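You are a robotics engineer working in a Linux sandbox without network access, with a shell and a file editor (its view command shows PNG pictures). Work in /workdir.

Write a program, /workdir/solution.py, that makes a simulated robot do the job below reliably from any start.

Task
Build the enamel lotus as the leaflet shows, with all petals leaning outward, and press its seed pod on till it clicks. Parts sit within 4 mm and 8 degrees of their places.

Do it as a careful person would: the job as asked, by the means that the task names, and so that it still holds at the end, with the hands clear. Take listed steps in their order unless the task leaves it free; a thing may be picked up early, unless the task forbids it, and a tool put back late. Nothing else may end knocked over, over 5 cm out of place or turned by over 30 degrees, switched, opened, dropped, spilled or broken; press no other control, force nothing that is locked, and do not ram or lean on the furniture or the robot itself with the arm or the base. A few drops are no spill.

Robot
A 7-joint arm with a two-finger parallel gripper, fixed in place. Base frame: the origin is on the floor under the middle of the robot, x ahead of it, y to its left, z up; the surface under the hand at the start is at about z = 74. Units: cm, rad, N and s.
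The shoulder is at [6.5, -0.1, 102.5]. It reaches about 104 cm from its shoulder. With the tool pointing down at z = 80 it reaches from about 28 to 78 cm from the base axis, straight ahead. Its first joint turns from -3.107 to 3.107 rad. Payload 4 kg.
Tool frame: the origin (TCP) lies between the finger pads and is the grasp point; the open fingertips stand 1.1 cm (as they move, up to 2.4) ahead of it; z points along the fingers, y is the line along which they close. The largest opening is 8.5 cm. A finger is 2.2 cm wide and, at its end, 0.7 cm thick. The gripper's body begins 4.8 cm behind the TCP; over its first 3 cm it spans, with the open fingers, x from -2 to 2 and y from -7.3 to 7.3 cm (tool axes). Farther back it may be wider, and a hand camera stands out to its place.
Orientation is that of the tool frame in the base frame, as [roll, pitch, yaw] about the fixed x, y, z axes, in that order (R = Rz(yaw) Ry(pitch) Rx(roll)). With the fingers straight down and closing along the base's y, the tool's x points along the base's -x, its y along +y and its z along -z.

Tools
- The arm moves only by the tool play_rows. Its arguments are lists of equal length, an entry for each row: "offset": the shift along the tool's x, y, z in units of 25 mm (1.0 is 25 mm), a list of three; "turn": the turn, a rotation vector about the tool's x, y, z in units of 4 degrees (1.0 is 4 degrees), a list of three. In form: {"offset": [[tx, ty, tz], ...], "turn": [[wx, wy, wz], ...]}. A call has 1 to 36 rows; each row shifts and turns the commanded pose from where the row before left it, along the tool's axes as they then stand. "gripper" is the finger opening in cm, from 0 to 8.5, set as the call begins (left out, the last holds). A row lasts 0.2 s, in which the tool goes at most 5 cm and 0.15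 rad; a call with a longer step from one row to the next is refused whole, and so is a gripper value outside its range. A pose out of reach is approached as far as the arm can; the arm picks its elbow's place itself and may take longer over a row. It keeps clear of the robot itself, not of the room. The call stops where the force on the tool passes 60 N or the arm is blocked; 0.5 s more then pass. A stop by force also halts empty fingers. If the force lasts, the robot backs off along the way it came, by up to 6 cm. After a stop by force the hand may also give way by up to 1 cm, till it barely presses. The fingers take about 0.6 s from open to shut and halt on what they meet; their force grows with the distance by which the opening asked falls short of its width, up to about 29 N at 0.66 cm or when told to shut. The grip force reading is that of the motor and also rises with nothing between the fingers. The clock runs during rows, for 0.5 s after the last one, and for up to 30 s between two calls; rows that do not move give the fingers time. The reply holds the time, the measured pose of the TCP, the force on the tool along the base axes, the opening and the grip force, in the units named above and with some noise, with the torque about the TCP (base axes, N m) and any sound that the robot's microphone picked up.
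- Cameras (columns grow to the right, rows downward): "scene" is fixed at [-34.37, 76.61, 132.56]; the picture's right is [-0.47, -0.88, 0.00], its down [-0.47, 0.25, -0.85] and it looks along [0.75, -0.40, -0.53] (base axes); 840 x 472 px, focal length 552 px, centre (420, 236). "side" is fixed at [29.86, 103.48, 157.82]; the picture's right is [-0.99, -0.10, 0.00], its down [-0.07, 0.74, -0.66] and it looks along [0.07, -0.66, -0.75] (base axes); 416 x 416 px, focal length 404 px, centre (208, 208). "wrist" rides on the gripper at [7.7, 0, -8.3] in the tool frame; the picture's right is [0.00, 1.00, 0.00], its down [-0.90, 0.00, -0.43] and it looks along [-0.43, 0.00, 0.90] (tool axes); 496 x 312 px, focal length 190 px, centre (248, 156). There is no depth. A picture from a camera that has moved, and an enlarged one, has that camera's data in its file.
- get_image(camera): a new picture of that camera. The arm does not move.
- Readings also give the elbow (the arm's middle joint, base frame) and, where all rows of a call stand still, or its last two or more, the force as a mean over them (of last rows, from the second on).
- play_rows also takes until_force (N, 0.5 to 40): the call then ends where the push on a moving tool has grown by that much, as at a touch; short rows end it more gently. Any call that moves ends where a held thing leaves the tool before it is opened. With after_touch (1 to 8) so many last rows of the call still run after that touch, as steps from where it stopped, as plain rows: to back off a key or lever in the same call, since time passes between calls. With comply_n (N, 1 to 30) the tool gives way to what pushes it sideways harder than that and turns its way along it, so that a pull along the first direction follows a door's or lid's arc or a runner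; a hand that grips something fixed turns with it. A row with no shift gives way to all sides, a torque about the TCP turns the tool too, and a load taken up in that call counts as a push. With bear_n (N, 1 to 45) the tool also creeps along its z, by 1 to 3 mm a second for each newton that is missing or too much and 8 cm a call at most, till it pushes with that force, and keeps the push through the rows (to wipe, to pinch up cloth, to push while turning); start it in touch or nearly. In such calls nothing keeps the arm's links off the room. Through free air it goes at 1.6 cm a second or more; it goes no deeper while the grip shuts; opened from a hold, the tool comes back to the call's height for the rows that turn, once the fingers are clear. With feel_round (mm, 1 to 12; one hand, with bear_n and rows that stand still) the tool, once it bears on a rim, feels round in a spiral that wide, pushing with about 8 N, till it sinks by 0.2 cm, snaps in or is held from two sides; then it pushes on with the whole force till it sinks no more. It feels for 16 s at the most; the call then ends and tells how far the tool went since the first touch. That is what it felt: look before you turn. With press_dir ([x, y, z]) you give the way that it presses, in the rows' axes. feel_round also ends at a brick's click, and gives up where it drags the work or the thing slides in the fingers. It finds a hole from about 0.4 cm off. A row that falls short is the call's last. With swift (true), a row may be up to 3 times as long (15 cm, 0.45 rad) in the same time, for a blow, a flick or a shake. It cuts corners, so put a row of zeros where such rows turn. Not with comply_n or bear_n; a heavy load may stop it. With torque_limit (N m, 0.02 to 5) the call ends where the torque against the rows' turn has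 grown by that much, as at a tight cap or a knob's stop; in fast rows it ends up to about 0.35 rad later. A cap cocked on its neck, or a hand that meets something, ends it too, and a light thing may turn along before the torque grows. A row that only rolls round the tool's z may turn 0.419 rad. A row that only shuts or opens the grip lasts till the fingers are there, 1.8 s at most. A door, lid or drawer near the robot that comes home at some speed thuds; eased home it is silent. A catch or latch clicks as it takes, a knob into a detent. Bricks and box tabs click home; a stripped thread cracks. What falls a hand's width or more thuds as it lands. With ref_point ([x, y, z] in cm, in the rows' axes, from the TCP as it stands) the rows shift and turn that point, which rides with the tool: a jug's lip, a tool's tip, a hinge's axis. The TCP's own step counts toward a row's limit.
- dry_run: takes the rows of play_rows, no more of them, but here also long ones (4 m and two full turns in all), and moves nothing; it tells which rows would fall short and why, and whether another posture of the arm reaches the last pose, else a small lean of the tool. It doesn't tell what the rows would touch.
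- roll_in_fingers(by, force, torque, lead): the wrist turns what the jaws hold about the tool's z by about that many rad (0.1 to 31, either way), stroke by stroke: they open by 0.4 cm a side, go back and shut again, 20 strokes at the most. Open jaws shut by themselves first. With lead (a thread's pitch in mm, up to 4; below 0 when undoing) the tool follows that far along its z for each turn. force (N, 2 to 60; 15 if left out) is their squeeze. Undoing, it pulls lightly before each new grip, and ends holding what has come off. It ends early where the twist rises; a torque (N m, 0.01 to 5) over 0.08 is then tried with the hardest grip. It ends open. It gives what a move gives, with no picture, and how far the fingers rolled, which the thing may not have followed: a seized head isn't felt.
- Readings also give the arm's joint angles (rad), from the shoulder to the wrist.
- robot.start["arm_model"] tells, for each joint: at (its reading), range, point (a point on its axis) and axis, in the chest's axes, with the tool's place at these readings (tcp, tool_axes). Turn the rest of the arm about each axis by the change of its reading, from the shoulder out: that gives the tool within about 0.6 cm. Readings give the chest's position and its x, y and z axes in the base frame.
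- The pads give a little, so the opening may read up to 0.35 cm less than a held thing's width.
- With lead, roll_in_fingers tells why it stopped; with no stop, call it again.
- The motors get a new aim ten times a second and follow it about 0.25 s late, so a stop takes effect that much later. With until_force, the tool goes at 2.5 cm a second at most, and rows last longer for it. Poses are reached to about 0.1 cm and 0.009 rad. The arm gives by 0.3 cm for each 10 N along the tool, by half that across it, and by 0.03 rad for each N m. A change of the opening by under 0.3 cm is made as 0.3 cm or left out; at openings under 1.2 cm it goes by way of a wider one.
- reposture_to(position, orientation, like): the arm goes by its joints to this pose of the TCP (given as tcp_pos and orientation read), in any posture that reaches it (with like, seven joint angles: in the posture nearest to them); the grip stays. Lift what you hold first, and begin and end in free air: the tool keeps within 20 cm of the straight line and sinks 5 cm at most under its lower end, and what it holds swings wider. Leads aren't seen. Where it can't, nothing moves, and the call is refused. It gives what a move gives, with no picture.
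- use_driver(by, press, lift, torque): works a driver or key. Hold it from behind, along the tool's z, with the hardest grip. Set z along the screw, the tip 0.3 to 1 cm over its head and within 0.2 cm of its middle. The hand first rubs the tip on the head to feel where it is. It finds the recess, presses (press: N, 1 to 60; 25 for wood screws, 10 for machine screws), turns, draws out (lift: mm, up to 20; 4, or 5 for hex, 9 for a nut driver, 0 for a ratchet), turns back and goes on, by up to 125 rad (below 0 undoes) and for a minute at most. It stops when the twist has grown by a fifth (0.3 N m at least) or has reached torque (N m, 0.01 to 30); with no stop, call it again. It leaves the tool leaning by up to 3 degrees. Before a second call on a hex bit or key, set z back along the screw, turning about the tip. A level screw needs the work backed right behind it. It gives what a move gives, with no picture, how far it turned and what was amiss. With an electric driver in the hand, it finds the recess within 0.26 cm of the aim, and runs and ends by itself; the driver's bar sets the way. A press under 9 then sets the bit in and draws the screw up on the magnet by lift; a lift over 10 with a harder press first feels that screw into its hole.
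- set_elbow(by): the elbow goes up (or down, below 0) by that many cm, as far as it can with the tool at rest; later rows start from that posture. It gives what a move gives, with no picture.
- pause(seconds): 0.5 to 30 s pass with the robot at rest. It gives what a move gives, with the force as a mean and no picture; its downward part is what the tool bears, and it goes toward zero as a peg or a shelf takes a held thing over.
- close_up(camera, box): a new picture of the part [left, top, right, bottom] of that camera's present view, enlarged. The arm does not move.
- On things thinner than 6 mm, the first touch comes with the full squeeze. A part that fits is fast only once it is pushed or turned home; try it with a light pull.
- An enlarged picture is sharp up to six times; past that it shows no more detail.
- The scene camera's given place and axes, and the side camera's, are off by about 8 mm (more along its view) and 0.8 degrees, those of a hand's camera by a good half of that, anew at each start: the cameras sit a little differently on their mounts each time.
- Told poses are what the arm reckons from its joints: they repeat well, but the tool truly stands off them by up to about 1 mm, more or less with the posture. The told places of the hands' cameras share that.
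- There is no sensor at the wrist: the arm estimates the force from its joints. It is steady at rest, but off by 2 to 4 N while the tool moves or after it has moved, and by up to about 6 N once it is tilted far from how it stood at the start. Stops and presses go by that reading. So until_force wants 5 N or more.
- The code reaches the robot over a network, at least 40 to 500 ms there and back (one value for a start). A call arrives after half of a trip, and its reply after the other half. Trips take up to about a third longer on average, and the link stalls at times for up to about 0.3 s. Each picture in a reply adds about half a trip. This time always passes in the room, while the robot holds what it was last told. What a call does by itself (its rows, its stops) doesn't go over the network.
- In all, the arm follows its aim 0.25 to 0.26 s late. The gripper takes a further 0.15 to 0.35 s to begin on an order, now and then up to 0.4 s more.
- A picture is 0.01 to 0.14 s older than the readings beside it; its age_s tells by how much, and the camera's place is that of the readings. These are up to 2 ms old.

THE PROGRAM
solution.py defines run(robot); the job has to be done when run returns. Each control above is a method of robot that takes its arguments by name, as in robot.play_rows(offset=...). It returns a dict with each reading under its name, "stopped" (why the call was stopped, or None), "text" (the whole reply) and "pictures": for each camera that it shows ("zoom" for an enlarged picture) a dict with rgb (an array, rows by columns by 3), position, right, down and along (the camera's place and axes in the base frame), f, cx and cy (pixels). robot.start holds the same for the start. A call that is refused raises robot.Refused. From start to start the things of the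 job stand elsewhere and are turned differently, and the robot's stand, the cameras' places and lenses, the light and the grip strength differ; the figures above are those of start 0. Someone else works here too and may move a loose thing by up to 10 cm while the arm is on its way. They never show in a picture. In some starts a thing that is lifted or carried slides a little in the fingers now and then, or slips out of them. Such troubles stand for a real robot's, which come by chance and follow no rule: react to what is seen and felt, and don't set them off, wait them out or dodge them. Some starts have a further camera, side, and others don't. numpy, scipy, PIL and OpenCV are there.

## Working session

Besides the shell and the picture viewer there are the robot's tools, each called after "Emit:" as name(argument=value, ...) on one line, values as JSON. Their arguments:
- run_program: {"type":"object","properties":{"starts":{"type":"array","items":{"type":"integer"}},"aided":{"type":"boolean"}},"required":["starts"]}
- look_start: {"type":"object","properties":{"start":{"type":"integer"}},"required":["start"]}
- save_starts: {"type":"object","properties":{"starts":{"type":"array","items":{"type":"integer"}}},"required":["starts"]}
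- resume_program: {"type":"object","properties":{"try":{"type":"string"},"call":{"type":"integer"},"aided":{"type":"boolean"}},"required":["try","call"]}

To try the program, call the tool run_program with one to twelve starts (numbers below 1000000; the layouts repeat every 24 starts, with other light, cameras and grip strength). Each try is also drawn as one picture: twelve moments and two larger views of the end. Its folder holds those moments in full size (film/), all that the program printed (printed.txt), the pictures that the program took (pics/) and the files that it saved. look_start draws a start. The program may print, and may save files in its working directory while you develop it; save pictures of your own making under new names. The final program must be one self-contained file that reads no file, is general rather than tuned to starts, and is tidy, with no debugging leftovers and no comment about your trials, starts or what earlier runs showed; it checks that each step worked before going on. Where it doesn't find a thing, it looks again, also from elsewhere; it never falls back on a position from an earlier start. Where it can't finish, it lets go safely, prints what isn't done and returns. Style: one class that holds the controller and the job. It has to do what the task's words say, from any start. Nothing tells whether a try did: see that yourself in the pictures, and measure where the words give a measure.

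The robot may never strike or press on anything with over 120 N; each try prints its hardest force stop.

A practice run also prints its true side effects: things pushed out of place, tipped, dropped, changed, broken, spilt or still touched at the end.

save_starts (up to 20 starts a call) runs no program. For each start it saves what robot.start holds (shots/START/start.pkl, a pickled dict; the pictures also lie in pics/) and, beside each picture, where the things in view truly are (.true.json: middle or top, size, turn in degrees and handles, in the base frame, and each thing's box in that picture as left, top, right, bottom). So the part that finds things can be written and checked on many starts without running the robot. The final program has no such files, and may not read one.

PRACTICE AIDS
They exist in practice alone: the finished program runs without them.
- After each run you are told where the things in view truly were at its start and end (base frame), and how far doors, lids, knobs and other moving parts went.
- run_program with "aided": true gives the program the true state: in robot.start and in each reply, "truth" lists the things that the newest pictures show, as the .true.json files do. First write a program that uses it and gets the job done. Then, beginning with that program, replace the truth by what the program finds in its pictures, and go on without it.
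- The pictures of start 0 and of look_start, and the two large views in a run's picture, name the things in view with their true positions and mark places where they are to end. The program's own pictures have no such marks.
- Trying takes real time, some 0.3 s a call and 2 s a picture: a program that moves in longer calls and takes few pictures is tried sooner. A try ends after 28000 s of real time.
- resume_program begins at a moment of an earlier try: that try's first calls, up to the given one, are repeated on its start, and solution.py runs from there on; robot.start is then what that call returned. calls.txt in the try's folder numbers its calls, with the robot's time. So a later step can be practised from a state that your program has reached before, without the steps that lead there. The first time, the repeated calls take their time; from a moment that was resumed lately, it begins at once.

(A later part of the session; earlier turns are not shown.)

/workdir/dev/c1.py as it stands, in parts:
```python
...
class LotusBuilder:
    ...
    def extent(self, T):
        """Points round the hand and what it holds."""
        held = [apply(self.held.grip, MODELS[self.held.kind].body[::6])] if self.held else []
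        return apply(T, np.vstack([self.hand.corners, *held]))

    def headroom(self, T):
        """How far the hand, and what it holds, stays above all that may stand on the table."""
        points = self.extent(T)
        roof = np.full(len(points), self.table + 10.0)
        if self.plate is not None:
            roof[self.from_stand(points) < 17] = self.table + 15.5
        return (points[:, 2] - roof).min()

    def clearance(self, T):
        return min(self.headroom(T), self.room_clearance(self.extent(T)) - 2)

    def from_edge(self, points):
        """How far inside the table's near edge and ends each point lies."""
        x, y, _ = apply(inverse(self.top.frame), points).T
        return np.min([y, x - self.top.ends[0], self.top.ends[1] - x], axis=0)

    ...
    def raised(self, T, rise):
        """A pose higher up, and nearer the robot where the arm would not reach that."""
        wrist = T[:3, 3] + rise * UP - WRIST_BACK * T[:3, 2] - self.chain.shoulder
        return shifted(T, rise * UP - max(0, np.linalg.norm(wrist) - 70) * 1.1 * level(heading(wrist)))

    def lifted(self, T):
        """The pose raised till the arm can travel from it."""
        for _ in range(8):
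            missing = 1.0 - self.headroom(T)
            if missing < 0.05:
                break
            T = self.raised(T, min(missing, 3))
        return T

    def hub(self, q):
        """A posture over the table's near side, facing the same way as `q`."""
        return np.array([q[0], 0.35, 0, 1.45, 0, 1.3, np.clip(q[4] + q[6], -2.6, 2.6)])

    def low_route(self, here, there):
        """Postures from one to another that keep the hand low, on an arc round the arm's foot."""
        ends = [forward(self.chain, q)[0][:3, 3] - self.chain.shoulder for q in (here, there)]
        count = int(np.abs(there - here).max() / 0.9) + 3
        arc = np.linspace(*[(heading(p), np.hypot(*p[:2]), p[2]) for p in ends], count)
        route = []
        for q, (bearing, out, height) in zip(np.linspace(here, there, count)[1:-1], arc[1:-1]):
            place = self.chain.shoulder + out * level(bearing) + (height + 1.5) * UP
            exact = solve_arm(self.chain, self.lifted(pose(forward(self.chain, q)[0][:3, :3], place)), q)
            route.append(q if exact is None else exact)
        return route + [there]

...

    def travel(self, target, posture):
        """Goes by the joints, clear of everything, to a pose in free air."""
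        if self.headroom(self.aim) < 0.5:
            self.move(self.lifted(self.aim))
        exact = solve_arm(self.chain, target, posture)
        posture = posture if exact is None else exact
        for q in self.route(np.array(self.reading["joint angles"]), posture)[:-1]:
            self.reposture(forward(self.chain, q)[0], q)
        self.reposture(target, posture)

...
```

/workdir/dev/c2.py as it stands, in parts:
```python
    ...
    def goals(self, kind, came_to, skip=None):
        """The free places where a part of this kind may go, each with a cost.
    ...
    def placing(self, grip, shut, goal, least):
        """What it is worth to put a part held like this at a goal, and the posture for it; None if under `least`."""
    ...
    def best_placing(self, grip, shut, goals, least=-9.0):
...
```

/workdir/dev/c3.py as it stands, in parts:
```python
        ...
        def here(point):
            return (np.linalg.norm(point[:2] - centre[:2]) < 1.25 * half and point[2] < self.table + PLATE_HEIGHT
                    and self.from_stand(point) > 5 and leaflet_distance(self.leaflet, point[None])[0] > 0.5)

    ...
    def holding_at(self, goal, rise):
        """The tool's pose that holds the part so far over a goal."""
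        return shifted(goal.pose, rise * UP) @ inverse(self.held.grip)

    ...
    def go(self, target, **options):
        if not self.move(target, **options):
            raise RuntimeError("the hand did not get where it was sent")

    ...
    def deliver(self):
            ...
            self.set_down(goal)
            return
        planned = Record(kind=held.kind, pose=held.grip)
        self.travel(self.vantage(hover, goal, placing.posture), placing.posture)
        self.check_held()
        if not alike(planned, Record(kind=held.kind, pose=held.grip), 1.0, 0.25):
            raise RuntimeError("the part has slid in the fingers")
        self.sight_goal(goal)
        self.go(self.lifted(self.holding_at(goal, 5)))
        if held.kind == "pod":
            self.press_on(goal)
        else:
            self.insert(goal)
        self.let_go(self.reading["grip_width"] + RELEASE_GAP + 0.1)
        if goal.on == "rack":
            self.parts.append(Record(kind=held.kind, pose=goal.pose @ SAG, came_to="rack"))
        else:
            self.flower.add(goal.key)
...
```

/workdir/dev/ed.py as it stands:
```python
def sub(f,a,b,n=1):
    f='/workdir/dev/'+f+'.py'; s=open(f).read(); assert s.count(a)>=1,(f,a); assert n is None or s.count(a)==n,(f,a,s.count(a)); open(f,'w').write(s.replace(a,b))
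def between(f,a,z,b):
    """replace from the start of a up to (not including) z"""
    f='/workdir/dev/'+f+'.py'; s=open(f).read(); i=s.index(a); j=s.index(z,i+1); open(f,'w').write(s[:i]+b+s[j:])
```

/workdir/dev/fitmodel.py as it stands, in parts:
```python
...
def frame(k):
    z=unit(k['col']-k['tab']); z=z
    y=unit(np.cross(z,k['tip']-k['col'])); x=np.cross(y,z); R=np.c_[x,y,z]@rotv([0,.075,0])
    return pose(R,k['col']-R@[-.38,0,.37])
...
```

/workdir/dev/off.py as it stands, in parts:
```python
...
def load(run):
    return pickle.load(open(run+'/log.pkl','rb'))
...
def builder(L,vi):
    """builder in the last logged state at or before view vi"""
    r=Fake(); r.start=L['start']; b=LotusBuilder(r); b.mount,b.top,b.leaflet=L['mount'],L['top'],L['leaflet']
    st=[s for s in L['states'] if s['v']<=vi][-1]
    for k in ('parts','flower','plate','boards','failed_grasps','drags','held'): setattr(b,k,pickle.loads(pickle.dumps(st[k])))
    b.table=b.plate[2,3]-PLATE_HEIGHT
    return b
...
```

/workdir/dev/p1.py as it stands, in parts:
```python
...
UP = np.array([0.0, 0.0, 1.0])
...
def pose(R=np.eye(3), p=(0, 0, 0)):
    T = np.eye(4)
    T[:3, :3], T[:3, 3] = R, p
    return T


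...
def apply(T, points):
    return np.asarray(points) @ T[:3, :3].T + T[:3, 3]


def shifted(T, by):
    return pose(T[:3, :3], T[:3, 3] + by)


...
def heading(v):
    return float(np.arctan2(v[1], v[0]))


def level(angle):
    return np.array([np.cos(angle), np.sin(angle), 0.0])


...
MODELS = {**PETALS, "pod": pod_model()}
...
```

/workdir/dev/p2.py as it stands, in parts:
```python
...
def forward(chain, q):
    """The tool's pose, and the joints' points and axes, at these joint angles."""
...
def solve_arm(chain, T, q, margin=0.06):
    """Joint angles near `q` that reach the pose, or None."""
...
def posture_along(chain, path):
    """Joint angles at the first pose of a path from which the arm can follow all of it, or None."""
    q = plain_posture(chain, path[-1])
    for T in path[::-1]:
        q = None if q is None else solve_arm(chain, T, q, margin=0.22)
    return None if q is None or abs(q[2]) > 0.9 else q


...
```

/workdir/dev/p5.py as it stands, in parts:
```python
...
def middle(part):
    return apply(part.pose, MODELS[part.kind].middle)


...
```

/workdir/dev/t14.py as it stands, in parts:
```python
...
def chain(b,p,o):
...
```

```bash
cd /workdir; cat dev/p5.py; cat dev/dbg.py dev/off.py dev/t7.py dev/slips.py dev/ed.py
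```

```text
# ---------------------------------------------------------------- finding the loose parts

YELLOW, RED, PINK, WHITE, GOLDEN = np.eye(5)
PAINT = {"large": (PINK, RED, YELLOW), "small": (WHITE, PINK, YELLOW)}


def paint_map(view):
    """How much each pixel looks like each of the four enamels, and like yellow enamel or brass."""
    r, g, b = np.moveaxis(cv2.GaussianBlur(view.rgb, (0, 0), 0.7) + 6, 2, 0)
    redness, yellowness, lit = (r - g) / r, (g - b) / r, ramp(r, 55, 85)
    red, golden = ramp(redness, 0.52, 0.66), ramp(yellowness, 0.36, 0.46)
    white = ramp(yellowness, 0.2, 0.13) * ramp(redness, 0.2, 0.12) * ramp(b, 105, 135)
    return lit[..., None] * np.dstack([golden * ramp(yellowness, 0.38, 0.5) * ramp(redness, 0.34, 0.26), red,
                                       ramp(redness - yellowness, 0.1, 0.22) * (1 - red), white, golden])


def directions(count):
    """Unit vectors spread evenly over the sphere."""
    z = (2 * np.arange(count) + 1) / count - 1
    return np.array([np.sqrt(1 - h * h) * level(2.39996 * k) + h * UP for k, h in enumerate(z)])


def toward(axis):
    """The least turn that takes z to this axis."""
    return rot(unit(np.cross(UP, axis) + [1e-9, 0, 0]) * angle_between(UP, axis))


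@lru_cache(maxsize=None)
def template(kind):
    """Points on a part with the weight of each enamel there, and the turns in which it is sought."""
    if kind == "pod":
        points = np.array([np.interp(z, *POD_PROFILE[1:-1].T) * 0.85 * level(a) + z * UP
                           for z in (0.1, 0.6, 2.6, 4.3) for a in rad(np.arange(0, 360, 45))])
        axes = [UP, -UP] + [level(a) + rise * UP for a in rad(np.arange(0, 360, 15)) for rise in (-0.25, 0.2)]
        return Record(anchor=2.55 * UP, points=points, weights=np.tile(GOLDEN / len(points), (len(points), 1)),
                      turns=np.array([toward(unit(axis)) for axis in axes]))
    m = PETALS[kind]
    rows = []
    for zone, colour in enumerate(PAINT[kind]):
        chosen = np.flatnonzero(m.zone == zone)[2::(4, 4, 3)[zone]]
        rows += [(p, colour * (0.45, 0.35, 0.2)[zone] / len(chosen))
                 for p in m.points[chosen] - (0.5, 0.25, 0.25)[zone] * m.out[chosen]]
    chosen = np.flatnonzero(m.zone == 0)[2::4]
    rows += [(p, PAINT[kind][0] * -0.25 / len(chosen)) for p in m.points[chosen] + 0.5 * m.out[chosen]]
    turns = [toward(normal) @ rot([0, 0, spin]) @ m.blade[:3, :3].T
             for normal in directions(110) for spin in rad(np.arange(0, 360, 15))]
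    points, weights = (np.array(column) for column in zip(*rows))
    return Record(anchor=m.heart, points=points, weights=weights, turns=np.array(turns))


def paint_scores(views, maps, kind, turns, anchor):
    """For each turn of a part about its anchor, how well its enamels agree with the views (to 1)."""
    t = template(kind)
    points = (t.points - t.anchor) @ turns.transpose(0, 2, 1) + anchor
    scores = [(sample(view, paint, points) * t.weights).sum((1, 2)) for view, paint in zip(views, maps)
              if in_sight(view, anchor[None])[0]]
    return np.mean(scores, axis=0) if scores else np.zeros(len(turns))


def likely_spots(view, paint, height):
    """The pixels of a view where a petal's heart or the pod may show, as (pixel, kinds)."""
    def scale_at(pixel):
        return view.f / np.linalg.norm(on_level(view, pixel, height) - view.camera[:3, 3])

    def blobs(mask):
        _, labels, stats, centres = cv2.connectedComponentsWithStats(mask.astype(np.uint8))
        return [(pixel, stats[k, cv2.CC_STAT_AREA] / scale_at(pixel) ** 2, labels == k)
                for k, pixel in enumerate(centres) if k and stats[k, cv2.CC_STAT_AREA] > 0.25 * scale_at(pixel) ** 2]

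    spots = []
    for pixel, area, mask in blobs(paint @ YELLOW > 0.5):
        beside = cv2.distanceTransform((~mask).astype(np.uint8), cv2.DIST_L2, 3) < 0.7 * scale_at(pixel) + 1
        painted = paint[beside].sum(0) / scale_at(pixel) ** 2
        kinds = [kind for kind in PETALS if painted @ PAINT[kind][1] > 0.15]
        spots += [(pixel, kinds)] if kinds and area < 8 else []
    size = int(scale_at(np.array(paint.shape[1::-1]) / 2)) | 1
    disc = cv2.getStructuringElement(cv2.MORPH_ELLIPSE, (size, size))
    solid = cv2.morphologyEx(cv2.medianBlur((paint @ GOLDEN > 0.5).astype(np.uint8), size), cv2.MORPH_OPEN, disc)
    return spots + [(pixel, ["pod"]) for pixel, area, _ in blobs(solid) if 5.5 < area < 25]


def body_points(parts):
    return np.vstack([apply(part.pose, MODELS[part.kind].body) for part in parts] + [np.zeros((0, 3))])


def on_seeds(views, T):
    """The pod's pose, spun and shifted across its axis onto the green seeds where a view shows them."""
    top = apply(T, SEEDS[0])
    view = max(views, key=lambda view: unit(view.camera[:3, 3] - top) @ T[:3, 2])
    if unit(view.camera[:3, 3] - top) @ T[:3, 2] < 0.35:
        return T
    cells, patch = level_cells(np.zeros(3), 2.4, 0.06), level_cells(np.zeros(3), 1.38, 0.06)
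    r, g, _ = np.moveaxis(sample(view, view.rgb, apply(T, cells + SEEDS[0])) + 6, 2, 0)
    green, on_top = ramp((g - r) / (g + r), 0, 0.15), np.linalg.norm(patch, axis=2) < 1.4
    best = (0.45, np.eye(4))
    for spin in rad(np.arange(-30, 30, 3)):
        dots = cKDTree(SEEDS[:, :2]).query(patch @ rot([0, 0, spin])[:, :2])[0] < SEED_RADIUS
        kernel = dots / dots.sum() - (on_top & ~dots) / (on_top & ~dots).sum()
        score = cv2.filter2D(green, -1, kernel)
        if score.max() > best[0]:
            best = (score.max(), flat_pose(cells[np.unravel_index(score.argmax(), score.shape)], spin))
    return T @ best[1]


def fit_part(views, kind, T, others=(), reaches=COARSE + FINE[2:], free=ANYHOW):
    for stage in (reaches[:len(reaches) // 2], reaches[len(reaches) // 2:]):
        T, share = fit_outline(views, on_seeds(views, T) if kind == "pod" else T, OUTLINES[kind], stage, free, others)
    return Record(kind=kind, pose=T, share=share, came_to=None)


def match_part(views, maps, kind, anchors, others):
    """The part of this kind that best fits the views with its anchor at one of these places."""
    t = template(kind)
    scores = np.array([paint_scores(views, maps, kind, t.turns, anchor) for anchor in anchors])
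    least = max(0.3, 0.75 * scores.max())
    best = Record(kind=kind, share=0.0)
    for _ in range(8):
        a, k = np.unravel_index(scores.argmax(), scores.shape)
        if scores[a, k] < least or best.share > 0.8:
            break
        part = fit_part(views, kind, pose(t.turns[k], anchors[a] - t.turns[k] @ t.anchor), others)
        if paint_scores(views, maps, kind, part.pose[None, :3, :3], apply(part.pose, t.anchor))[0] > 0.3:
            best = max(best, part, key=lambda candidate: candidate.share)
        scores[:, (t.turns * t.turns[k]).sum((1, 2)) > 1 + 2 * np.cos(0.55)] = 0
    return best


def find_parts(views, heights, wanted, known=()):
    """The parts that the views show at these heights and at places that are `wanted`.

    Also gives the places where something like a part shows but none fits.
    """
    maps = [paint_map(view) for view in views]
    parts, doubts = [], []
    spots = [(view, *spot) for view, paint in zip(views, maps) for spot in likely_spots(view, paint, heights[0])]
    for _ in range(2):
        doubts = []
        for view, pixel, kinds in spots:
            ray = np.array([on_level(view, pixel, height) for height in heights])
            ball = directions(20)[:, None] * (1.5 if kinds == ["pod"] else 0.35)
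            yellow = sum(sample(other, paint @ YELLOW, ray + ball).sum(0) for other, paint in zip(views, maps))
            anchors = ray[np.argsort(-yellow)[:2]]
            way = unit(ray[0] - view.camera[:3, 3])
            misses = [np.linalg.norm(np.cross(apply(part.pose, template(part.kind).anchor) - ray[0], way))
                      for part in [*parts, *known]]
            if wanted(anchors[0]) and min(misses, default=9) > 1.2:
                others = body_points([*parts, *known])
                part = max((match_part(views, maps, kind, anchors, others) for kind in kinds), key=lambda p: p.share)
                if part.share > 0.5 and not any(same_part(part, other) for other in [*parts, *known]):
                    parts.append(part)
                elif part.share <= 0.5:
                    doubts.append(anchors[0])
    return [fit_part(views, part.kind, part.pose, body_points([p for p in [*parts, *known] if p is not part]), FINE)
            for part in parts], doubts


def middle(part):
    return apply(part.pose, MODELS[part.kind].middle)


def alike(a, b, shift, turn):
    """Whether two poses of a part agree within a shift and a turn. The pod's spin doesn't count."""
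    turned = angle_between(a.pose[:3, 2], b.pose[:3, 2]) if a.kind == "pod" else turn_between(a.pose, b.pose)
    return np.linalg.norm(middle(a) - middle(b)) < shift and turned < turn


def same_part(a, b):
    """Whether two finds take up the same room."""
    return np.mean(cKDTree(body_points([a])).query(body_points([b]))[0] < 0.35) > 0.3


import pickle, time, traceback, warnings
warnings.filterwarnings("ignore", "Gimbal")
np.set_printoptions(precision=2, suppress=True, linewidth=200)
def ds(T): return f"{T[:3,3]} {Rotation.from_matrix(T[:3,:3]).as_euler('xyz',degrees=True).round(1)}"
class Stop(Exception): pass
class Dbg(LotusBuilder):
    tag = ''; limit = 9999; maxset = 14
    def __init__(self, robot):
        self.log = []; self.lines = []; self.short = []; self.states = []; self.t0 = time.time(); self.nset = 0
        super().__init__(robot)
    def note(self, *a): self.lines.append(f"{self.reading['time_s']:.0f} v{len(self.log)-1} " + ' '.join(str(x) for x in a))
    def look(self, point=None, half=None):
        v = super().look(point, half)
        self.log.append(dict(tag=self.tag, rgb=v.rgb.astype('u1'), f=v.f, centre=v.centre, told=v.told, tool=v.tool, mount=self.mount, gain=1, grip=self.reading['grip_width'], t=self.reading['time_s'], truth=self.reading.get('truth'), fits=[]))
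        return v
    def play(self, offsets, turns, **o):
        super().play(offsets, turns, **o); r = self.reading
        snd = [l for l in r['text'].split('\n') if any(w in l.lower() for w in ('sound', 'click', 'thud', 'heard', 'since'))]
        if r['stopped'] or snd or 'bear_n' in o or o.get('gripper') == 0 or o.get('until_force', 99) < 10:
            self.note('  play', {k: v for k, v in o.items() if k != 'press_dir'}, 'stop:', str(r['stopped'])[:75], 'F', r['contact_force'], 'w', r['grip_width'], 'z', r['tcp_pos'][2], *snd)
    def move(self, target, step=3.0, **o):
        ok = super().move(target, step, **o); d = self.tool[:3, 3] - target[:3, 3]
        if not self.reading['stopped'] and (np.linalg.norm(d) > .2 or not ok): self.note('  OFF', ok, d, '%.3f' % turn_between(self.tool, target), np.array(self.reading['joint angles']), [l for l in self.reading['text'].split('\n') if 'short' in l])
        return ok
    def route(self, here, there):
        r = super().route(here, there)
        if self.held:
            S = [forward(self.chain, q)[0] for a, b in zip([here] + r, r) for q in np.linspace(a, b, 12)]; P = np.array(S)[:, :3, 3]
            self.note('  route', len(r), 'edge %.0f' % self.from_edge(P).min(), 'top %.0f' % P[:, 2].max(), 'clear %.1f' % min(map(self.clearance, S)))
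        return r
    def reposture(self, *a, **k):
        try: super().reposture(*a, **k)
        except RuntimeError: self.note('  reposture', self.reading['stopped'], self.reading['tcp_pos']); raise
    def tagged(name):
        def f(self, *a, **k):
            old, self.tag = self.tag, name
            if name in ('fetch', 'deliver', 'inspect_flower'):
                self.states.append(dict(v=len(self.log), name=name, held=self.held and Record(**{**vars(self.held), 'sightings': []}), **{k: pickle.loads(pickle.dumps(getattr(self, k))) for k in ('parts', 'flower', 'plate', 'boards', 'failed_grasps', 'drags')}))
                if len(self.states) > self.limit or self.nset > self.maxset: raise Stop()
            if name in ('insert', 'set_down', 'press_on'): self.short.append(self.held.kind[0] + a[0].on[0].upper() + 'c' * int(self.held.shut < 2)); self.note(name, self.held.kind, a[0].on, a[0].key, ds(a[0].pose), 'tilt %d' % np.degrees(angle_between(self.tool[:3, 2], -UP)))
            if name in ('drag', 'put_away', 'follow_stand'): self.nset += .5; self.short.append(name.upper()); self.note(name, *([a[0].spot, a[0].way] if a else []))
            try:
                r = getattr(LotusBuilder, name)(self, *a, **k)
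                if name in ('examine', 'inspect_flower'): self.note(name, *a, ' '.join('%s%.2f' % (p.kind[0], getattr(p, 'share', 0)) for p in self.parts), 'flower', len(self.flower)); self.short.append(name[0])
                return r
            except RuntimeError as e:
                if name in ('fetch', 'deliver', 'recover', 'inspect_flower'): self.note('SETBACK', e); self.short.append('!'); self.nset += 1
                raise
            finally: self.tag = old
        return f
    for _n in ('calibrate', 'survey_room', 'examine', 'fetch', 'deliver', 'insert', 'set_down', 'press_on', 'inspect_flower', 'drag', 'put_away', 'follow_stand', 'recover'):
        locals()[_n] = tagged(_n)
    def plan(self, parts, near=None):
        p = super().plan(parts, near)
        if p:
            g = p.grasp; m = MODELS[g.part.kind]
            self.note('plan' if near is None else ' replan', g.part.kind, middle(g.part), '->', p.goal.on, 'shut', g.shut, 'worth %.2f %.2f' % (g.worth, p.worth), 'tilt %d' % np.degrees(angle_between(g.tool[:3, 2], -UP)), 'grip', ds(g.grip))
        else: self.note('plan NONE'); self.short.append('0')
        return p
    def renew(self, view, part):
        old = part.pose; ok = super().renew(view, part); self.log[-1]['fits'].append((part.kind, part.pose))
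        self.note(' renew', ok, middle(part) - apply(old, MODELS[part.kind].middle), '%.1f' % np.degrees(turn_between(old, part.pose)))
        if not ok: self.short.append('?')
        return ok
    def sight_held(self, view):
        old = self.held.grip; super().sight_held(view); h = self.held; T = view.tool @ h.grip; self.log[-1]['fits'].append((h.kind, T))
        self.note('  held n%d %.2f' % (len(h.sightings), fit_part([view], h.kind, view.tool @ h.rough, (), FINE[-1:]).share), 'tab moved', apply(h.grip, TAB_END) - apply(old, TAB_END), 'turn', np.degrees(rot_vector(h.grip[:3, :3] @ old[:3, :3].T)).round(1), 'vs rough', apply(h.grip, TAB_END) - apply(h.rough, TAB_END))
    def sight_goal(self, goal):
        old = goal.pose; super().sight_goal(goal); self.note('  goal', (inverse(old) @ goal.pose)[:2, 3], '%.1f' % np.degrees(turn_between(old, goal.pose)))
    def line_up(self, goal, h):
        old = goal.pose; super().line_up(goal, h); self.log[-1]['goal'] = goal.pose; self.note('  slot', (inverse(old) @ goal.pose)[:2, 3])
    def push_tab(self, goal, depth, aside, force):
        r = (self.tool @ self.held.grip) if depth < 1 else None
        if depth < 1: self.rest(); r = (apply(inverse(goal.pose) @ self.tool @ self.held.grip, TAB_END) - aside @ goal.pose[:3, :3])[:2]
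        d = super().push_tab(goal, depth, aside, force); self.note('  push', round(depth, 2), 'res', r, 'reached %.2f' % d); self.log[-1]['goal'] = goal.pose; self.log[-1]['fits'].append((self.held.kind, self.tool @ self.held.grip))
        if d < depth - .33: self.short[-1] += 'x'
        return d
    def find_seated(self, views, key, play=0.35):
        ok = super().find_seated(views, key, play)
        if key in self.flower or ok:
            seat = self.plate @ SEATS[key]; fit = ok or fit_part(views, key[0], seat, body_points(self.parts + self.seated_parts(but=key)), COARSE[2:] + FINE[2:])
            l = f"{key} {bool(ok)} {fit.share:.2f} {ds(inverse(seat) @ fit.pose)}"
            if not any(l in x for x in self.lines[-12:]): self.note('  seated', l)
        return ok
    def dump(self, **more):
        open('notes.txt', 'w').write('\n'.join(self.lines) + '\n')
        pickle.dump(dict(views=self.log, states=self.states, mount=self.mount, plate=self.plate, boards=self.boards, top=self.top, leaflet=self.leaflet,
                         start={k: v for k, v in self.robot.start.items() if k != 'pictures'}, **more), open('log.pkl', 'wb'))
def run(robot):
    b = Dbg(robot)
    try: b.build()
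    except Stop: print('STOP')
    except Exception: print(traceback.format_exc()[-500:])
    else: b.finish()
    print(' '.join(b.short), 'flower', len(b.flower), 'real', round(time.time() - b.t0)); b.dump()
import subprocess,os,glob,json,re,sys
exec(''.join(open(f'dev/{n}.py').read() for n in ('p1','p2','p3','p4','p5','p6','c1','c2','c3','dbg') if os.path.exists(f'dev/{n}.py')))
def load(run):
    return pickle.load(open(run+'/log.pkl','rb'))
def as_view(v,mount=None,gain=None):
    mount=v['mount'] if mount is None else mount; gain=v['gain'] if gain is None else gain
    o=float(np.clip(round(v['grip'],1),0,8.5))
    return Record(rgb=(v['rgb']*gain).astype('f4'),f=v['f'],centre=v['centre'],told=v['told'],camera=v['told']@mount,tool=v.get('tool',v['told']@inverse(WRIST_CAMERA)),hand=hand_boxes(o,o))
def truths(n):
    th={}
    for f in glob.glob(f'shots/{n%24}/pics/*.true.json'):
        for t in json.load(open(f))['things']: th[(t['name'],tuple(t['centre']))]=t
    return list(th.values())
def num(run): return int(run.rstrip('/').split('start')[-1])
def draw(view,pts,col=(0,255,255),k=1,im=None):
    if im is None: im=cv2.resize(view.rgb.clip(0,255).astype('u1')[...,::-1].copy(),None,fx=k,fy=k,interpolation=cv2.INTER_CUBIC)
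    if len(pts):
        for u in project(view,np.asarray(pts))[in_frame(view,np.asarray(pts))]: cv2.circle(im,tuple(((u+.5)*k*4-2).astype(int)),3,col,-1,cv2.LINE_AA,2)
    return im
def sheet(ims,cols,name='v/a.png'):
    ims=list(ims)
    while len(ims)%cols: ims.append(ims[0]*0)
    cv2.imwrite(name,np.vstack([np.hstack(ims[k:k+cols]) for k in range(0,len(ims),cols)]))
class Fake:
    Refused=type('Refused',(Exception,),{})
def builder(L,vi):
    """builder in the last logged state at or before view vi"""
    r=Fake(); r.start=L['start']; b=LotusBuilder(r); b.mount,b.top,b.leaflet=L['mount'],L['top'],L['leaflet']
    st=[s for s in L['states'] if s['v']<=vi][-1]
    for k in ('parts','flower','plate','boards','failed_grasps','drags','held'): setattr(b,k,pickle.loads(pickle.dumps(st[k])))
    b.table=b.plate[2,3]-PLATE_HEIGHT
    return b
def edges_image(view,T,outline,others=(),k=2,reach=.1):
    e=find_edges(view,T,outline,reach,others)
    if e is None: return draw(view,[],k=k)
    ok=e.found&(np.abs(e.miss/e.scale)<max(.04,.9/e.scale))
    return draw(view,e.world[ok],(255,255,0),k,draw(view,e.world[~ok],(0,0,255),k))
exec(open('dev/off.py').read())
A=pickle.load(open('dev/parts.pkl','rb'))
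def rundir(n): return f'runs/015_start{n}' if n<10 else f'runs/016_start{n}'
def world(n):
    L=load(rundir(n)); b=LotusBuilder(Record(start=L['start'])); b.top,b.leaflet,b.plate,b.boards=L['top'],L['leaflet'],L['plate'],L['boards']; b.table=b.plate[2,3]-7.8
    b.parts=A[n]
    for p in b.parts:
        p.came_to=None; p.pose=p.pose@pose(rot([0,rad(1.1)*(p.kind!='pod'),0])); b.settle(p)
    return b
if __name__=='__main__':
  for n in [int(a) for a in sys.argv[1:]] or range(20):
    if n==6 : continue
    b=world(n); o=[]; t0=time.time()
    for kind in MODELS:
        for _ in range(16):
            P=[p for p in b.parts if p.kind==kind]
            if not P: break
            pl=b.plan(P)
            if not pl and len(b.drags)<4:
                d=next(filter(None,map(b.plan_drag,P)),None)
                if d: o.append('DRAG%s%d/%d'%(d.spot[:2].round(),np.degrees(heading(d.way)),np.degrees(angle_between(d.tool[:3,2],-UP)))); b.drags.append((d.spot,d.way)); d.part.pose=shifted(d.part.pose,DRAG_LENGTH*d.way); b.settle(d.part); continue
            if not pl: o.append('NONE'+str([middle(p).round(0) for p in P])); b.parts=[p for p in b.parts if p.kind!=kind]; break
            g=pl.grasp; p=g.part; z=(inverse(g.grip))[:3,2]
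            o.append('%s%s%s%d/%.1f'%(kind[0],pl.goal.on[0].upper(),'c' if g.shut<2 else '',np.degrees(angle_between(g.tool[:3,2],-UP)),g.worth))
            if pl.goal.on=='stand': b.flower.add(pl.goal.key); b.parts=[q for q in b.parts if q is not p]
            else: p.pose=pl.goal.pose if pl.goal.on!='table' else flat_pose(middle(Record(kind=kind,pose=pl.goal.pose)),heading(pl.goal.pose[:3,1])-np.pi/2)@laid_down(kind)[0][0]; w=body_points([p]); p.pose=shifted(p.pose,-(pl.goal.on=='table')*((w[:,2]-b.floor(w)).min()-.1)*UP); p.came_to=pl.goal.on
    print(n,' '.join(o),'%.0fs'%(time.time()-t0),flush=True)
exec(open('dev/off.py').read())
for run in sorted(sum((glob.glob('runs/'+a+'_start*') for a in sys.argv[1:]),[])):
    N=open(run+'/notes.txt').read().split('\n')
    idx=[n for n,l in enumerate(N) if 'left the tool' in l]
    if not idx: continue
    L=load(run); S=L['states']
    for n in idx:
        t,v=N[n].split()[:2]; v=int(v[1:])
        ex=next(l for l in N[n:] if ' examine ' in l); p=np.array(re.search(r'\[(.*?)\]',ex)[1].split(),float)
        z=float(re.search(r'z ([\d.]+)',N[n])[1]) if ' z ' in N[n] else float(N[n].split(',')[-1].strip(' ]'))
        before=[s for s in S if s['v']<=v][-1]; b=builder(L,v)
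        kind=before['held'].kind if before['held'] else re.findall(r'replan (\w+)','\n'.join(N[:n]))[-1]
        old=[middle(q) for q in before['parts']]; new=None
        for s in S:
            if s['v']>v:
                new=[middle(q) for q in s['parts'] if q.kind==kind and min([np.linalg.norm(middle(q)-o) for o in old]+[9])>1.5]
                break
        print(run[5:],t,kind,'repost' if 'reposture' in N[n] else 'rows','z %.0f'%z,'edge %.0f'%b.from_edge(p[None])[0],'stand %.0f'%b.from_stand(p),'went',[int(np.linalg.norm(q[:2]-p[:2])) for q in new or []])
    del L
def sub(f,a,b,n=1):
    f='/workdir/dev/'+f+'.py'; s=open(f).read(); assert s.count(a)>=1,(f,a); assert n is None or s.count(a)==n,(f,a,s.count(a)); open(f,'w').write(s.replace(a,b))
def between(f,a,z,b):
    """replace from the start of a up to (not including) z"""
    f='/workdir/dev/'+f+'.py'; s=open(f).read(); i=s.index(a); j=s.index(z,i+1); open(f,'w').write(s[:i]+b+s[j:])
```

```bash
cd /workdir; ls runs | tail -14; grep -n "press_on" runs/025_start24/notes.txt; awk '/press_on/{f=1} f' runs/025_start24/notes.txt | cut -c1-230 | head -70
```

```text
023_start3
024_start14
025_start14
025_start24
025_start31
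025_start32
025_start35
025_start36
025_start37
025_start39
025_start40
025_start41
025_start42
025_start43
356:2041 v192 press_on pod stand ('pod', 0) [38.85 32.61 81.84] [ 0.   0.  56.5] tilt 0
2041 v192 press_on pod stand ('pod', 0) [38.85 32.61 81.84] [ 0.   0.  56.5] tilt 0
2045 v193   held n0 0.65 tab moved [ 0.05 -0.   -0.04] turn [0. 0. 0.] vs rough [0. 0. 0.]
2049 v194   held n0 0.66 tab moved [-0.02  0.    0.03] turn [0. 0. 0.] vs rough [0. 0. 0.]
2049 v194   slot [0. 0.]
2053 v194   play {'until_force': 6} stop: stopped in row 4: the force on the tool changed by as much as was asked; th F [1.7, -1.0, 0.5] w 3.15 z 88.44
2063 v194   play {'bear_n': 25, 'feel_round': 5} stop: stopped in row 3: it sank and bears again, or is held from two sides; the c F [1.3, 0.1, 0.7] w 3.15 z 87.07 the tool went since the first touch: [-0.05, 0.63, -1.35] heard: s
2067 v194   OFF False [-0.03  0.6  -1.39] 0.020 [ 0.75  0.53 -0.04  1.68  0.01  0.92  0.2 ] []
2070 v195   seated ('pod', 0) True 0.68 [-0.05  0.56  0.16] [ -1.2   1.4 -15.8]
2094 v198   seated ('large', 0) False 0.13 [-0.42 -0.1  -0.01] [2.6 5.7 4.2]
2094 v198   seated ('large', 1) False 0.12 [ 0.08  0.39 -0.29] [ 2.4 -4.5 -0.2]
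2094 v198   seated ('large', 2) True 0.84 [ 0.25 -0.03  0.02] [-0.2  0.1  6.5]
2094 v198   seated ('large', 3) True 0.82 [-0.47  0.11 -0.06] [ 0.  -0.1  6.4]
2094 v198   seated ('large', 4) False 0.31 [ 0.36 -0.51  0.39] [-15.   -7.7  -6.1]
2094 v198   seated ('small', 0) False 0.21 [-0.    0.18  0.4 ] [ 4.8 -1.6  3.4]
2094 v198   seated ('small', 1) True 0.70 [ 0.55  0.04 -0.01] [-0.2  0.4  6.8]
2094 v198   seated ('small', 2) True 0.74 [-0.13 -0.34 -0.02] [0.1 1.  7.3]
2094 v198   seated ('small', 3) False 0.20 [-0.8   0.36  0.55] [ 5.8 15.3 -0.9]
2094 v198   seated ('small', 4) False 0.22 [ 0.27 -0.55  0.33] [-3.4 -4.5  8.9]
2094 v198   seated ('pod', 0) True 0.73 [0.01 0.71 0.06] [  0.7   0.9 -15.6]
2094 v198   seated ('large', 3) True 0.78 [-0.47  0.1  -0.05] [-0.1 -0.1  6.3]
2094 v198   seated ('large', 1) True 0.76 [0.63 0.17 0.  ] [ 0.4 -0.1  1.1]
2094 v198 inspect_flower l0.83 l0.77 flower 9
2094 v198 plan large [43.19 27.21 84.21] -> stand shut 5.3 worth 0.74 -0.76 tilt 12 grip [1.95 0.   4.38] [-180.   10. -180.]
2114 v199  renew True [ 0.02 -0.02  0.  ] 0.4
2114 v199  replan large [43.21 27.18 84.21] -> stand shut 5.3 worth 0.74 -0.76 tilt 12 grip [1.95 0.   4.38] [180.  10. 180.]
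2118 v199   play {'until_force': 8} stop: None F [2.7, 0.4, 0.9] w 6.25 z 85.61
2120 v199   play {'gripper': 0.0} stop: None F [2.8, 1.0, 0.2] w 5.14 z 85.66
2125 v200   held n1 0.96 tab moved [-0.13  0.   -0.  ] turn [ 0.3 -2.3  0.6] vs rough [-0.21 -0.01  0.07]
2125 v200   route 1 edge 12 top 96 clear 0.9
2129 v201   held n2 0.93 tab moved [-0. -0. -0.] turn [ 0.  -0.1  0. ] vs rough [-0.2  -0.02  0.06]
2129 v202   seated ('large', 1) False 0.00 [0. 0. 0.] [0. 0. 0.]
2129 v202   seated ('large', 2) False 0.00 [0. 0. 0.] [0. 0. 0.]
2129 v202   seated ('large', 3) True 0.88 [-0.48 -0.33  0.01] [0.7 0.5 1.4]
2129 v202   goal [0. 0.] 0.0
2131 v202 insert large stand ('large', 4) [41.5  28.85 81.84] [  0.    0.  -54.8] tilt 12
2136 v203   held n3 0.92 tab moved [-0. -0.  0.] turn [ 0.   0.  -0.1] vs rough [-0.19 -0.04  0.04]
2139 v204   held n4 0.93 tab moved [-0.    0.01  0.01] turn [-0.3  0.1 -0.3] vs rough [-0.18 -0.02  0.06]
2139 v204   slot [0. 0.]
2145 v204   play {'until_force': 6} stop: stopped in row 8: the force on the tool changed by as much as was asked; th F [2.0, 0.9, -1.5] w 5.22 z 86.95
2146 v205   push 0.8 res [0.04 0.03] reached 0.05
2151 v206   held n4 0.90 tab moved [ 0.21  0.03 -0.07] turn [-0.5  2.4 -0.3] vs rough [-0.2  -0.01  0.08]
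2154 v207   held n4 0.88 tab moved [-0.05  0.    0.02] turn [-0.2 -0.6 -0.4] vs rough [-0.2  -0.01  0.08]
2154 v207   slot [0. 0.]
2160 v207   play {'until_force': 6} stop: stopped in row 9: the force on the tool changed by as much as was asked; th F [3.2, 0.6, -0.7] w 5.22 z 86.93
2162 v208   push 0.8 res [-0. -0.] reached -0.08
2166 v209   held n4 0.90 tab moved [ 0.44 -0.   -0.2 ] turn [0.6 5.3 0.9] vs rough [-0.17 -0.    0.09]
2170 v210   held n4 0.91 tab moved [-0.02  0.    0.02] turn [-0. -0.  0.] vs rough [-0.13  0.    0.07]
2170 v210   slot [0. 0.]
2175 v210   play {'until_force': 6} stop: stopped in row 8: the force on the tool changed by as much as was asked; th F [2.3, 0.6, 0.7] w 5.22 z 87.07
2177 v211   push 0.8 res [-0.07 -0.02] reached 0.01
2181 v212   held n4 0.91 tab moved [ 0.18 -0.   -0.09] turn [0.  2.5 0. ] vs rough [-0.02  0.01  0.01]
2185 v213   held n4 0.93 tab moved [ 0.01 -0.02 -0.  ] turn [0.9 0.3 1.1] vs rough [-0.02  0.01  0.01]
2185 v213   slot [0. 0.]
2190 v213   play {'until_force': 6} stop: stopped in row 7: the force on the tool changed by as much as was asked; th F [2.4, 0.2, 1.5] w 5.22 z 87.16
2191 v214   push 0.8 res [-0.1   0.02] reached -0.16
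2196 v215   held n4 0.93 tab moved [ 0.14  0.   -0.08] turn [-0.3  1.5 -0.4] vs rough [-0.02  0.01  0.02]
2200 v216   held n4 0.89 tab moved [-0.15 -0.01  0.09] turn [ 0.1 -2.1  0. ] vs rough [-0.13 -0.01  0.07]
2200 v216   slot [0. 0.]
2205 v216   play {'until_force': 6} stop: stopped in row 8: the force on the tool changed by as much as was asked; th F [2.4, -0.3, 0.9] w 5.22 z 87.08
2206 v217   push 0.8 res [0.04 0.01] reached -0.03
2211 v218   held n4 0.88 tab moved [ 0.32 -0.04 -0.21] turn [1.9 4.3 2. ] vs rough [-0.02  0.01  0.02]
2214 v219   held n4 0.90 tab moved [-0.27  0.09  0.2 ] turn [-3.6 -3.7 -3.2] vs rough [-0.16  0.    0.1 ]
2214 v219   slot [0. 0.]
2220 v219   play {'until_force': 6} stop: stopped in row 7: the force on the tool changed by as much as was asked; th F [1.7, 1.2, 2.1] w 5.22 z 87.04
2221 v220   push 0.8 res [-0.04 -0.01] reached -0.02
2226 v221   held n4 0.88 tab moved [ 0.25 -0.07 -0.17] turn [2.7 3.4 2.3] vs rough [-0.02  0.01  0.02]
2229 v222   held n4 0.89 tab moved [-0.02  0.01  0.02] turn [-0.4 -0.1 -0.1] vs rough [-0.02  0.    0.01]
2229 v222   slot [0. 0.]
2235 v222   play {'until_force': 6} stop: stopped in row 6: the force on the tool changed by as much as was asked; th F [1.8, -0.2, 2.4] w 5.22 z 87.17
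2236 v223   push 0.8 res [-0.03 -0.  ] reached -0.04
```

```bash
cd /workdir; for r in runs/022_start* runs/025_start*; do echo $r; awk '/press_on/{f=1} f' $r/notes.txt | grep -E "play|slot" | cut -c1-200 | head -12; done | grep -E "runs|feel|snap" | cut -c1-260
```

```text
runs/022_start1
1426 v184   play {'bear_n': 25} stop: None F [-5.9, -4.2, 22.5] w 3.2 z 86.75 heard: snap
runs/022_start10
2670 v273   play {'bear_n': 25} stop: None F [-3.2, -4.9, 25.0] w 3.15 z 87.01 heard: snap
runs/022_start11
2002 v231   play {'bear_n': 25} stop: None F [-3.8, -7.7, 24.6] w 3.16 z 87.1 heard: snap
runs/022_start12
2693 v277   play {'bear_n': 25} stop: None F [-4.5, -6.7, 24.6] w 3.17 z 87.19 heard: snap
runs/022_start13
2341 v247   play {'bear_n': 25} stop: None F [-3.5, -10.5, 24.8] w 3.17 z 87.16 heard: snap
runs/022_start14
2788 v327   play {'bear_n': 25} stop: None F [-5.0, -1.1, 20.8] w 3.16 z 86.24 heard: snap
runs/022_start2
1838 v194   play {'bear_n': 25} stop: None F [-6.5, -5.3, 24.0] w 3.16 z 87.05 heard: snap
runs/022_start3
2152 v223   play {'bear_n': 25} stop: None F [-1.9, -0.4, 25.0] w 3.17 z 87.14 heard: snap
runs/022_start4
2044 v215   play {'bear_n': 25} stop: None F [-7.7, 2.0, 24.3] w 3.17 z 87.17 heard: snap
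runs/022_start5
1838 v200   play {'bear_n': 25} stop: None F [-4.2, -2.9, 23.7] w 3.17 z 86.95 heard: snap
runs/022_start6
1824 v193   play {'bear_n': 25} stop: None F [-2.9, -3.9, 22.5] w 3.19 z 86.91 heard: snap
runs/022_start9
1882 v206   play {'bear_n': 25} stop: None F [-5.5, -5.1, 24.2] w 3.16 z 87.13 heard: snap
runs/025_start14
3047 v280   play {'bear_n': 25} stop: None F [-3.5, -2.0, 19.2] w 3.16 z 86.53 heard: snap
runs/025_start24
2063 v194   play {'bear_n': 25, 'feel_round': 5} stop: stopped in row 3: it sank and bears again, or is held from two sides; the c F [1.3, 0.1, 0.7] w 3.15 z 87.07 the tool went since the first touch:
runs/025_start31
3062 v317   play {'bear_n': 25} stop: None F [-4.6, -4.9, 23.4] w 3.17 z 87.14 heard: snap
runs/025_start32
2243 v232   play {'bear_n': 25} stop: None F [-5.3, -1.8, 22.7] w 3.16 z 86.74 heard: snap
runs/025_start35
1984 v198   play {'bear_n': 25} stop: None F [-6.7, -5.3, 25.0] w 3.16 z 87.13 heard: snap
runs/025_start36
2014 v187   play {'bear_n': 25} stop: None F [-6.0, -7.7, 23.5] w 3.16 z 87.24 heard: snap
runs/025_start37
2434 v232   play {'bear_n': 25} stop: None F [-0.6, -7.0, 24.5] w 3.15 z 87.15 heard: snap
runs/025_start39
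1478 v167   play {'bear_n': 25} stop: None F [-3.9, -4.2, 23.1] w 3.17 z 86.87 heard: snap
runs/025_start40
runs/025_start41
1966 v203   play {'bear_n': 25} stop: None F [-10.5, -2.7, 23.4] w 3.17 z 87.13 heard: snap
runs/025_start42
1746 v202   play {'bear_n': 25} stop: None F [-3.7, -3.6, 23.0] w 3.15 z 87.14 heard: snap
runs/025_start43
1913 v205   play {'bear_n': 25, 'feel_round': 5} stop: stopped in row 3: it sank and bears again, or is held from two sides; the c F [-1.4, 0.7, 1.2] w 3.15 z 87.09 the tool went since the first touch
```

```bash
cd /workdir; export OMP_NUM_THREADS=1; python3 dev/slips.py 022 025; cat dev/p4.py | sed -n 1,125p | grep -n "def \|\"\"\"" 
```

```text
022_start1 335 large repost z 90 edge 34 stand 36 went [2]
022_start1 1139 small rows z 77 edge 13 stand 17 went [3]
022_start10 324 large repost z 93 edge 22 stand 20 went [12]
022_start10 956 small repost z 104 edge 14 stand 21 went [5]
022_start10 956 small repost z 104 edge 14 stand 21 went [5]
022_start10 1142 small rows z 89 edge 25 stand 27 went [1]
022_start10 1192 small rows z 80 edge 12 stand 16 went [3]
022_start10 1812 small repost z 93 edge 29 stand 19 went []
022_start11 660 small repost z 91 edge 11 stand 33 went [5]
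022_start11 736 small rows z 83 edge 16 stand 35 went [4, 4]
022_start11 806 small rows z 88 edge 14 stand 21 went []
022_start11 1308 small repost z 90 edge 23 stand 26 went []
022_start11 1366 small rows z 80 edge 22 stand 22 went []
022_start12 298 large repost z 94 edge 27 stand 26 went [17]
022_start12 1002 small rows z 78 edge 15 stand 18 went []
022_start12 1086 small rows z 83 edge 12 stand 45 went [6]
022_start12 1296 small repost z 94 edge 20 stand 19 went [5]
022_start12 1407 small repost z 91 edge 10 stand 29 went [9]
022_start12 1624 small rows z 88 edge 18 stand 43 went []
022_start12 1900 small repost z 95 edge 23 stand 25 went [8]
022_start12 1960 small rows z 93 edge 26 stand 17 went []
022_start12 2041 small rows z 92 edge 26 stand 17 went [2]
022_start13 368 large rows z 88 edge 31 stand 32 went []
022_start13 661 large rows z 90 edge 24 stand 19 went [4]
022_start13 1521 small rows z 86 edge 13 stand 26 went []
022_start13 1675 small rows z 85 edge 10 stand 49 went [6]
022_start13 1863 small repost z 104 edge 15 stand 19 went []
022_start3 643 large repost z 91 edge 12 stand 41 went [11]
022_start5 504 large rows z 77 edge 12 stand 38 went [2]
022_start5 1176 small rows z 81 edge 10 stand 28 went []
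022_start5 1701 pod rows z 81 edge 23 stand 47 went []
022_start9 1330 small repost z 95 edge 28 stand 19 went [12]
025_start14 1222 small repost z 93 edge 24 stand 11 went [8]
025_start14 1407 small rows z 78 edge 24 stand 17 went []
025_start32 544 large repost z 93 edge 26 stand 19 went [16]
025_start32 1739 small repost z 95 edge 15 stand 20 went [8]
025_start35 924 small repost z 91 edge 31 stand 24 went []
025_start39 583 small rows z 78 edge 23 stand 52 went [1]
025_start40 307 large repost z 103 edge 11 stand 19 went []
025_start40 464 large rows z 91 edge 31 stand 19 went [13]
025_start40 992 large repost z 96 edge 31 stand 16 went []
025_start40 992 large repost z 96 edge 31 stand 16 went []
025_start40 992 large repost z 96 edge 31 stand 16 went []
025_start42 382 large rows z 77 edge 37 stand 34 went [2]
025_start42 1380 small rows z 78 edge 19 stand 14 went []
9:def ramp(x, low, high):
13:def warmth(view):
18:def clear_of_hand(view):
25:def wood_evidence(views):
26:    """For each view a picture that is 1 on wood, -1 on felt, paper and walls, and 0 on the hand."""
32:def find_table(views, inside):
33:    """The table top's frame (origin on its near edge, y inward) and its two ends along x."""
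39:    def sharpest_rise(way, chosen, first, last):
57:def place_template(views, points, signs, places, yaws):
58:    """The level pose at which points marked 1 show wood and those marked -1 don't, and how well (to 1)."""
72:def in_rack(points, margin=0.0):
77:def find_board(views, near, half, yaw):
78:    """A board's pose (on the table, under its middle) within `half` cm of a place, and its score."""
90:def find_leaflet(views, near, yaw):
91:    """The leaflet's pose (under the middle of its lower edge, y backward), and its score."""
101:def leaflet_distance(leaflet, points):
102:    """How far points are, at least, from the leaflet and the foot behind it."""
111:def board_outline():
112:    """The edges of a board's felt, and of its racks' tops and slots."""
```

```bash
cd /workdir; mkdir -p bak/025; cp dev/p?.py dev/c?.py dev/dbg.py bak/025/
cat > /tmp/e.py <<'E'
exec(open('dev/ed.py').read())
# ---- carrying low
between('c1','    def headroom(self, T):','    def clearance(self, T):','''    def headroom(self, T):
        """How far the hand, and what it holds, stays above all that may stand on the table."""
        points = self.extent(T)
        roof = np.full(len(points), self.table + (6.0 if self.held else 10.0))
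        tall = [(middle(part) + 4.5 * UP, 6) for part in self.parts]
        if self.plate is not None:
            tall.append((self.plate[:3, 3] + 7.7 * UP, 14))
        for top, radius in tall:
            beside = np.maximum(0, np.linalg.norm(points[:, :2] - top[:2], axis=1) - radius)
            roof = np.maximum(roof, top[2] - 1.5 * beside)
        return (points[:, 2] - roof).min()

''')
between('c1','    def low_route(self, here, there):','    def travel(self','''    def exposure(self, T):
        """How far past the table's edge the part in the fingers could bounce, if it fell from here."""
        if not self.held:
            return 0.0
        place = apply(T @ self.held.grip, MODELS[self.held.kind].middle)
        return max(0.0, place[2] - self.table + 3 - self.from_edge(place[None])[0])

    def fault(self, postures):
        """How much a way through these postures lacks in clearance, and how much more exposed it is than its ends."""
        steps = [forward(self.chain, q)[0] for a, b in zip(postures, postures[1:])
                 for q in np.linspace(a, b, int(np.abs(b - a).max() / 0.08) + 3)]
        clearances, exposures = np.array([(self.clearance(T), self.exposure(T)) for T in steps]).T
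        return (10 * max(0, min(-0.5, *clearances[[0, -1]]) - clearances.min())
                + max(0, exposures.max() - exposures[[0, -1]].max() - 1))

    def low_route(self, here, there, splits=4):
        """Postures that keep the hand low and over the table: the way is halved till each piece is good."""
        if splits == 0 or self.fault([here, there]) == 0:
            return [there]
        q = (here + there) / 2
        ends = np.array([forward(self.chain, end)[0][:3, 3] - self.chain.shoulder for end in (here, there)])
        place = np.hypot(*ends.T[:2]).mean() * level(np.mean([heading(end) for end in ends])) + ends[:, 2].min() * UP
        T = self.lifted(pose(forward(self.chain, q)[0][:3, :3], self.chain.shoulder + place), 2.0)
        if self.held:
            T = self.lifted(self.raised(shifted(T, min(self.exposure(T), 8) * self.top.frame[:3, 1]), 0), 2.0)
        exact = solve_arm(self.chain, T, q)
        q = q if exact is None else exact
        return self.low_route(here, q, splits - 1) + self.low_route(q, there, splits - 1)

    def route(self, here, there):
        """The postures on a way that is clear of everything and carries a part low over the table."""
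        routes = [self.low_route(here, there, 4 if self.held else 1)]
        if self.fault([here] + routes[0]) > 0:
            routes += [[self.hub((here + there) / 2), there], [self.hub(here), self.hub(there), there]]
        return min(routes, key=lambda route: self.fault([here] + route))

''')
between('c1','    def lifted(self, T):','    def hub(self','''    def lifted(self, T, spare=1.0):
        """The pose raised till the arm can travel from it."""
        for _ in range(8):
            missing = spare - self.headroom(T)
            if missing < 0.05:
                break
            T = self.raised(T, min(missing, 3))
        return T

''')
sub('c3','''        self.go(self.lifted(self.holding_at(goal, 5)))
''','''        self.travel(self.lifted(self.holding_at(goal, 5)), placing.posture)
''')
E
python3 /tmp/e.py
cat > dev/t26.py <<'E'
# offline: routes when carrying
exec(open('dev/off.py').read())
rows=[]
for run in sorted(sum((glob.glob('runs/'+a) for a in sys.argv[1:]),[])):
    L=load(run); o=[]
    for st in L['states']:
        if st['name']!='deliver' or st['v']>=len(L['views']): continue
        b=builder(L,st['v']); h=b.held
        if not h: continue
        b.reading={**b.reading,'grip_width':h.shut}
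        T=L['views'][st['v']]['tool']; 
        if L['views'][st['v']]['tag']!='deliver': continue
        T=b.lifted(shifted(T,-6*UP)); here=posture_along(b.chain,[T])
        if here is None: continue
        pl=b.best_placing(h.grip,h.shut,b.goals(h.kind,h.came_from))
        if not pl: continue
        hover=b.lifted(b.holding_at(pl.goal,5)); there=solve_arm(b.chain,hover,pl.posture)
        if there is None: there=pl.posture
        t0=time.time(); r=b.route(here,there); dt=time.time()-t0
        S=[forward(b.chain,q)[0] for a,c in zip([here]+r,r) for q in np.linspace(a,c,12)]
        ex=[b.exposure(x) for x in S]; hub=any(q[1]==.35 for q in r)
        rows.append((len(r),min(map(b.clearance,S)),max(ex),ex[0],ex[-1],np.mean(ex),max(x[2,3] for x in S),hub,dt))
        o.append('%s%s%d%s/%.0f/%.0f'%(h.kind[0],pl.goal.on[0].upper(),len(r),'H'*hub,max(ex),rows[-1][1]))
    print(run[5:],' '.join(o),flush=True); del L
R=np.array(rows,float); print(len(R),'mean',R.mean(0),'\nmax',R.max(0),'\nmin',R.min(0))
E
export OMP_NUM_THREADS=1; time python3 dev/t26.py '025_start4*' '025_start3[25]'
```

```text
025_start32 lS2/9/-0 lS1/3/0 lS2/17/1 lS3/7/1 lT3/5/-0 lS2/16/-0 sS2/13/0 sR3/0/0 sS2/13/1 sR6/0/-0 sR6/0/-0 sS2/12/1 sR6/0/-0 sS2/8/1 sR6/0/-0 sR3/0/-0 sR4/0/0 sS2/15/1 pE2H/39/-2 pS3/9/1
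025_start35 lS1/2/-0 lS3/0/0 lS3/1/0 lS2/0/-0 lS1/6/-0 sS3/0/0 sR5/0/0 sS2/1/1 sR3/0/1 sS2/0/1 sR5/2/1 sS3/0/-0 sR5/0/-0 sS3/0/-0 pE6/0/-1 pS3/0/0
025_start40 lS2/1/1 lS3/8/0 lS3/9/0 lS1/0/1
025_start41 lS3/1/1 lS3/1/-0 lS3/1/0 lS3/0/-1 lS3/3/-1 sR6/0/1 sS3/0/-0 sR4/0/-0 sS4/4/1 sR3/0/1 sR2/0/0 sS3/3/-0 sT4/0/-0 sR4/0/1 sS3/3/-0 sR6/0/0 sS3/0/-0 pE4/1/0 pS3/0/1
025_start42 lS2/9/1 lS2/17/0 lS3/7/-1 lS2/15/1 lS3/3/1 sS2/8/0 sS2/15/1 sR4/0/1 sS1/13/0 sR2/0/1 sS1/15/0 sR4/0/-0 sS1/7/-1 pE3/0/0 pS3/9/1
025_start43 lS2/4/1 lS3/13/0 lS3/4/1 lS2/13/1 lS2/18/0 sS2/7/0 sR4/0/-0 sS3/15/1 sT3/1/-1 sR3/0/-0 sS3/10/1 sT1/4/1 sR3/2/0 sS3/10/1 sT1/0/1 sR3/0/-0 sS3/15/1 pT3/0/0 pE4/0/1 pS3/9/1
94 mean [ 2.95  0.27  4.85  0.28  4.28  1.13 95.55  0.01  0.08] 
max [  6.     1.    38.9    6.12  17.56  14.55 103.93   1.     0.21] 
min [ 1.   -2.24  0.    0.    0.    0.   86.25  0.    0.02]
real	0m20.085s
user	0m18.968s
sys	0m0.512s
```

```bash
cd /workdir; export OMP_NUM_THREADS=1; sed -i 's|        rows.append((len(r)|        if hub or min(map(b.clearance,S))<-1:\n            lr=b.low_route(here,there); print("LOW",b.fault([here]+lr),b.fault([here]+r))\n            for q in [here]+lr: x=forward(b.chain,q)[0]; print("   ",q,x[:3,3],"%.1f %.1f %.1f"%(b.headroom(x),b.clearance(x),b.exposure(x)))\n        rows.append((len(r)|' dev/t26.py; time python3 dev/t26.py '025_start32' '025_start3[1679]' '022_start*'
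```

```text
Traceback (most recent call last):
  File "/workdir/dev/t26.py", line 11, in <module>
    T=L['views'][st['v']]['tool'];
      ~~~~~~~~~~~~~~~~~~~^^^^^^^^
KeyError: 'tool'

real	0m0.889s
user	0m0.693s
sys	0m0.151s
```

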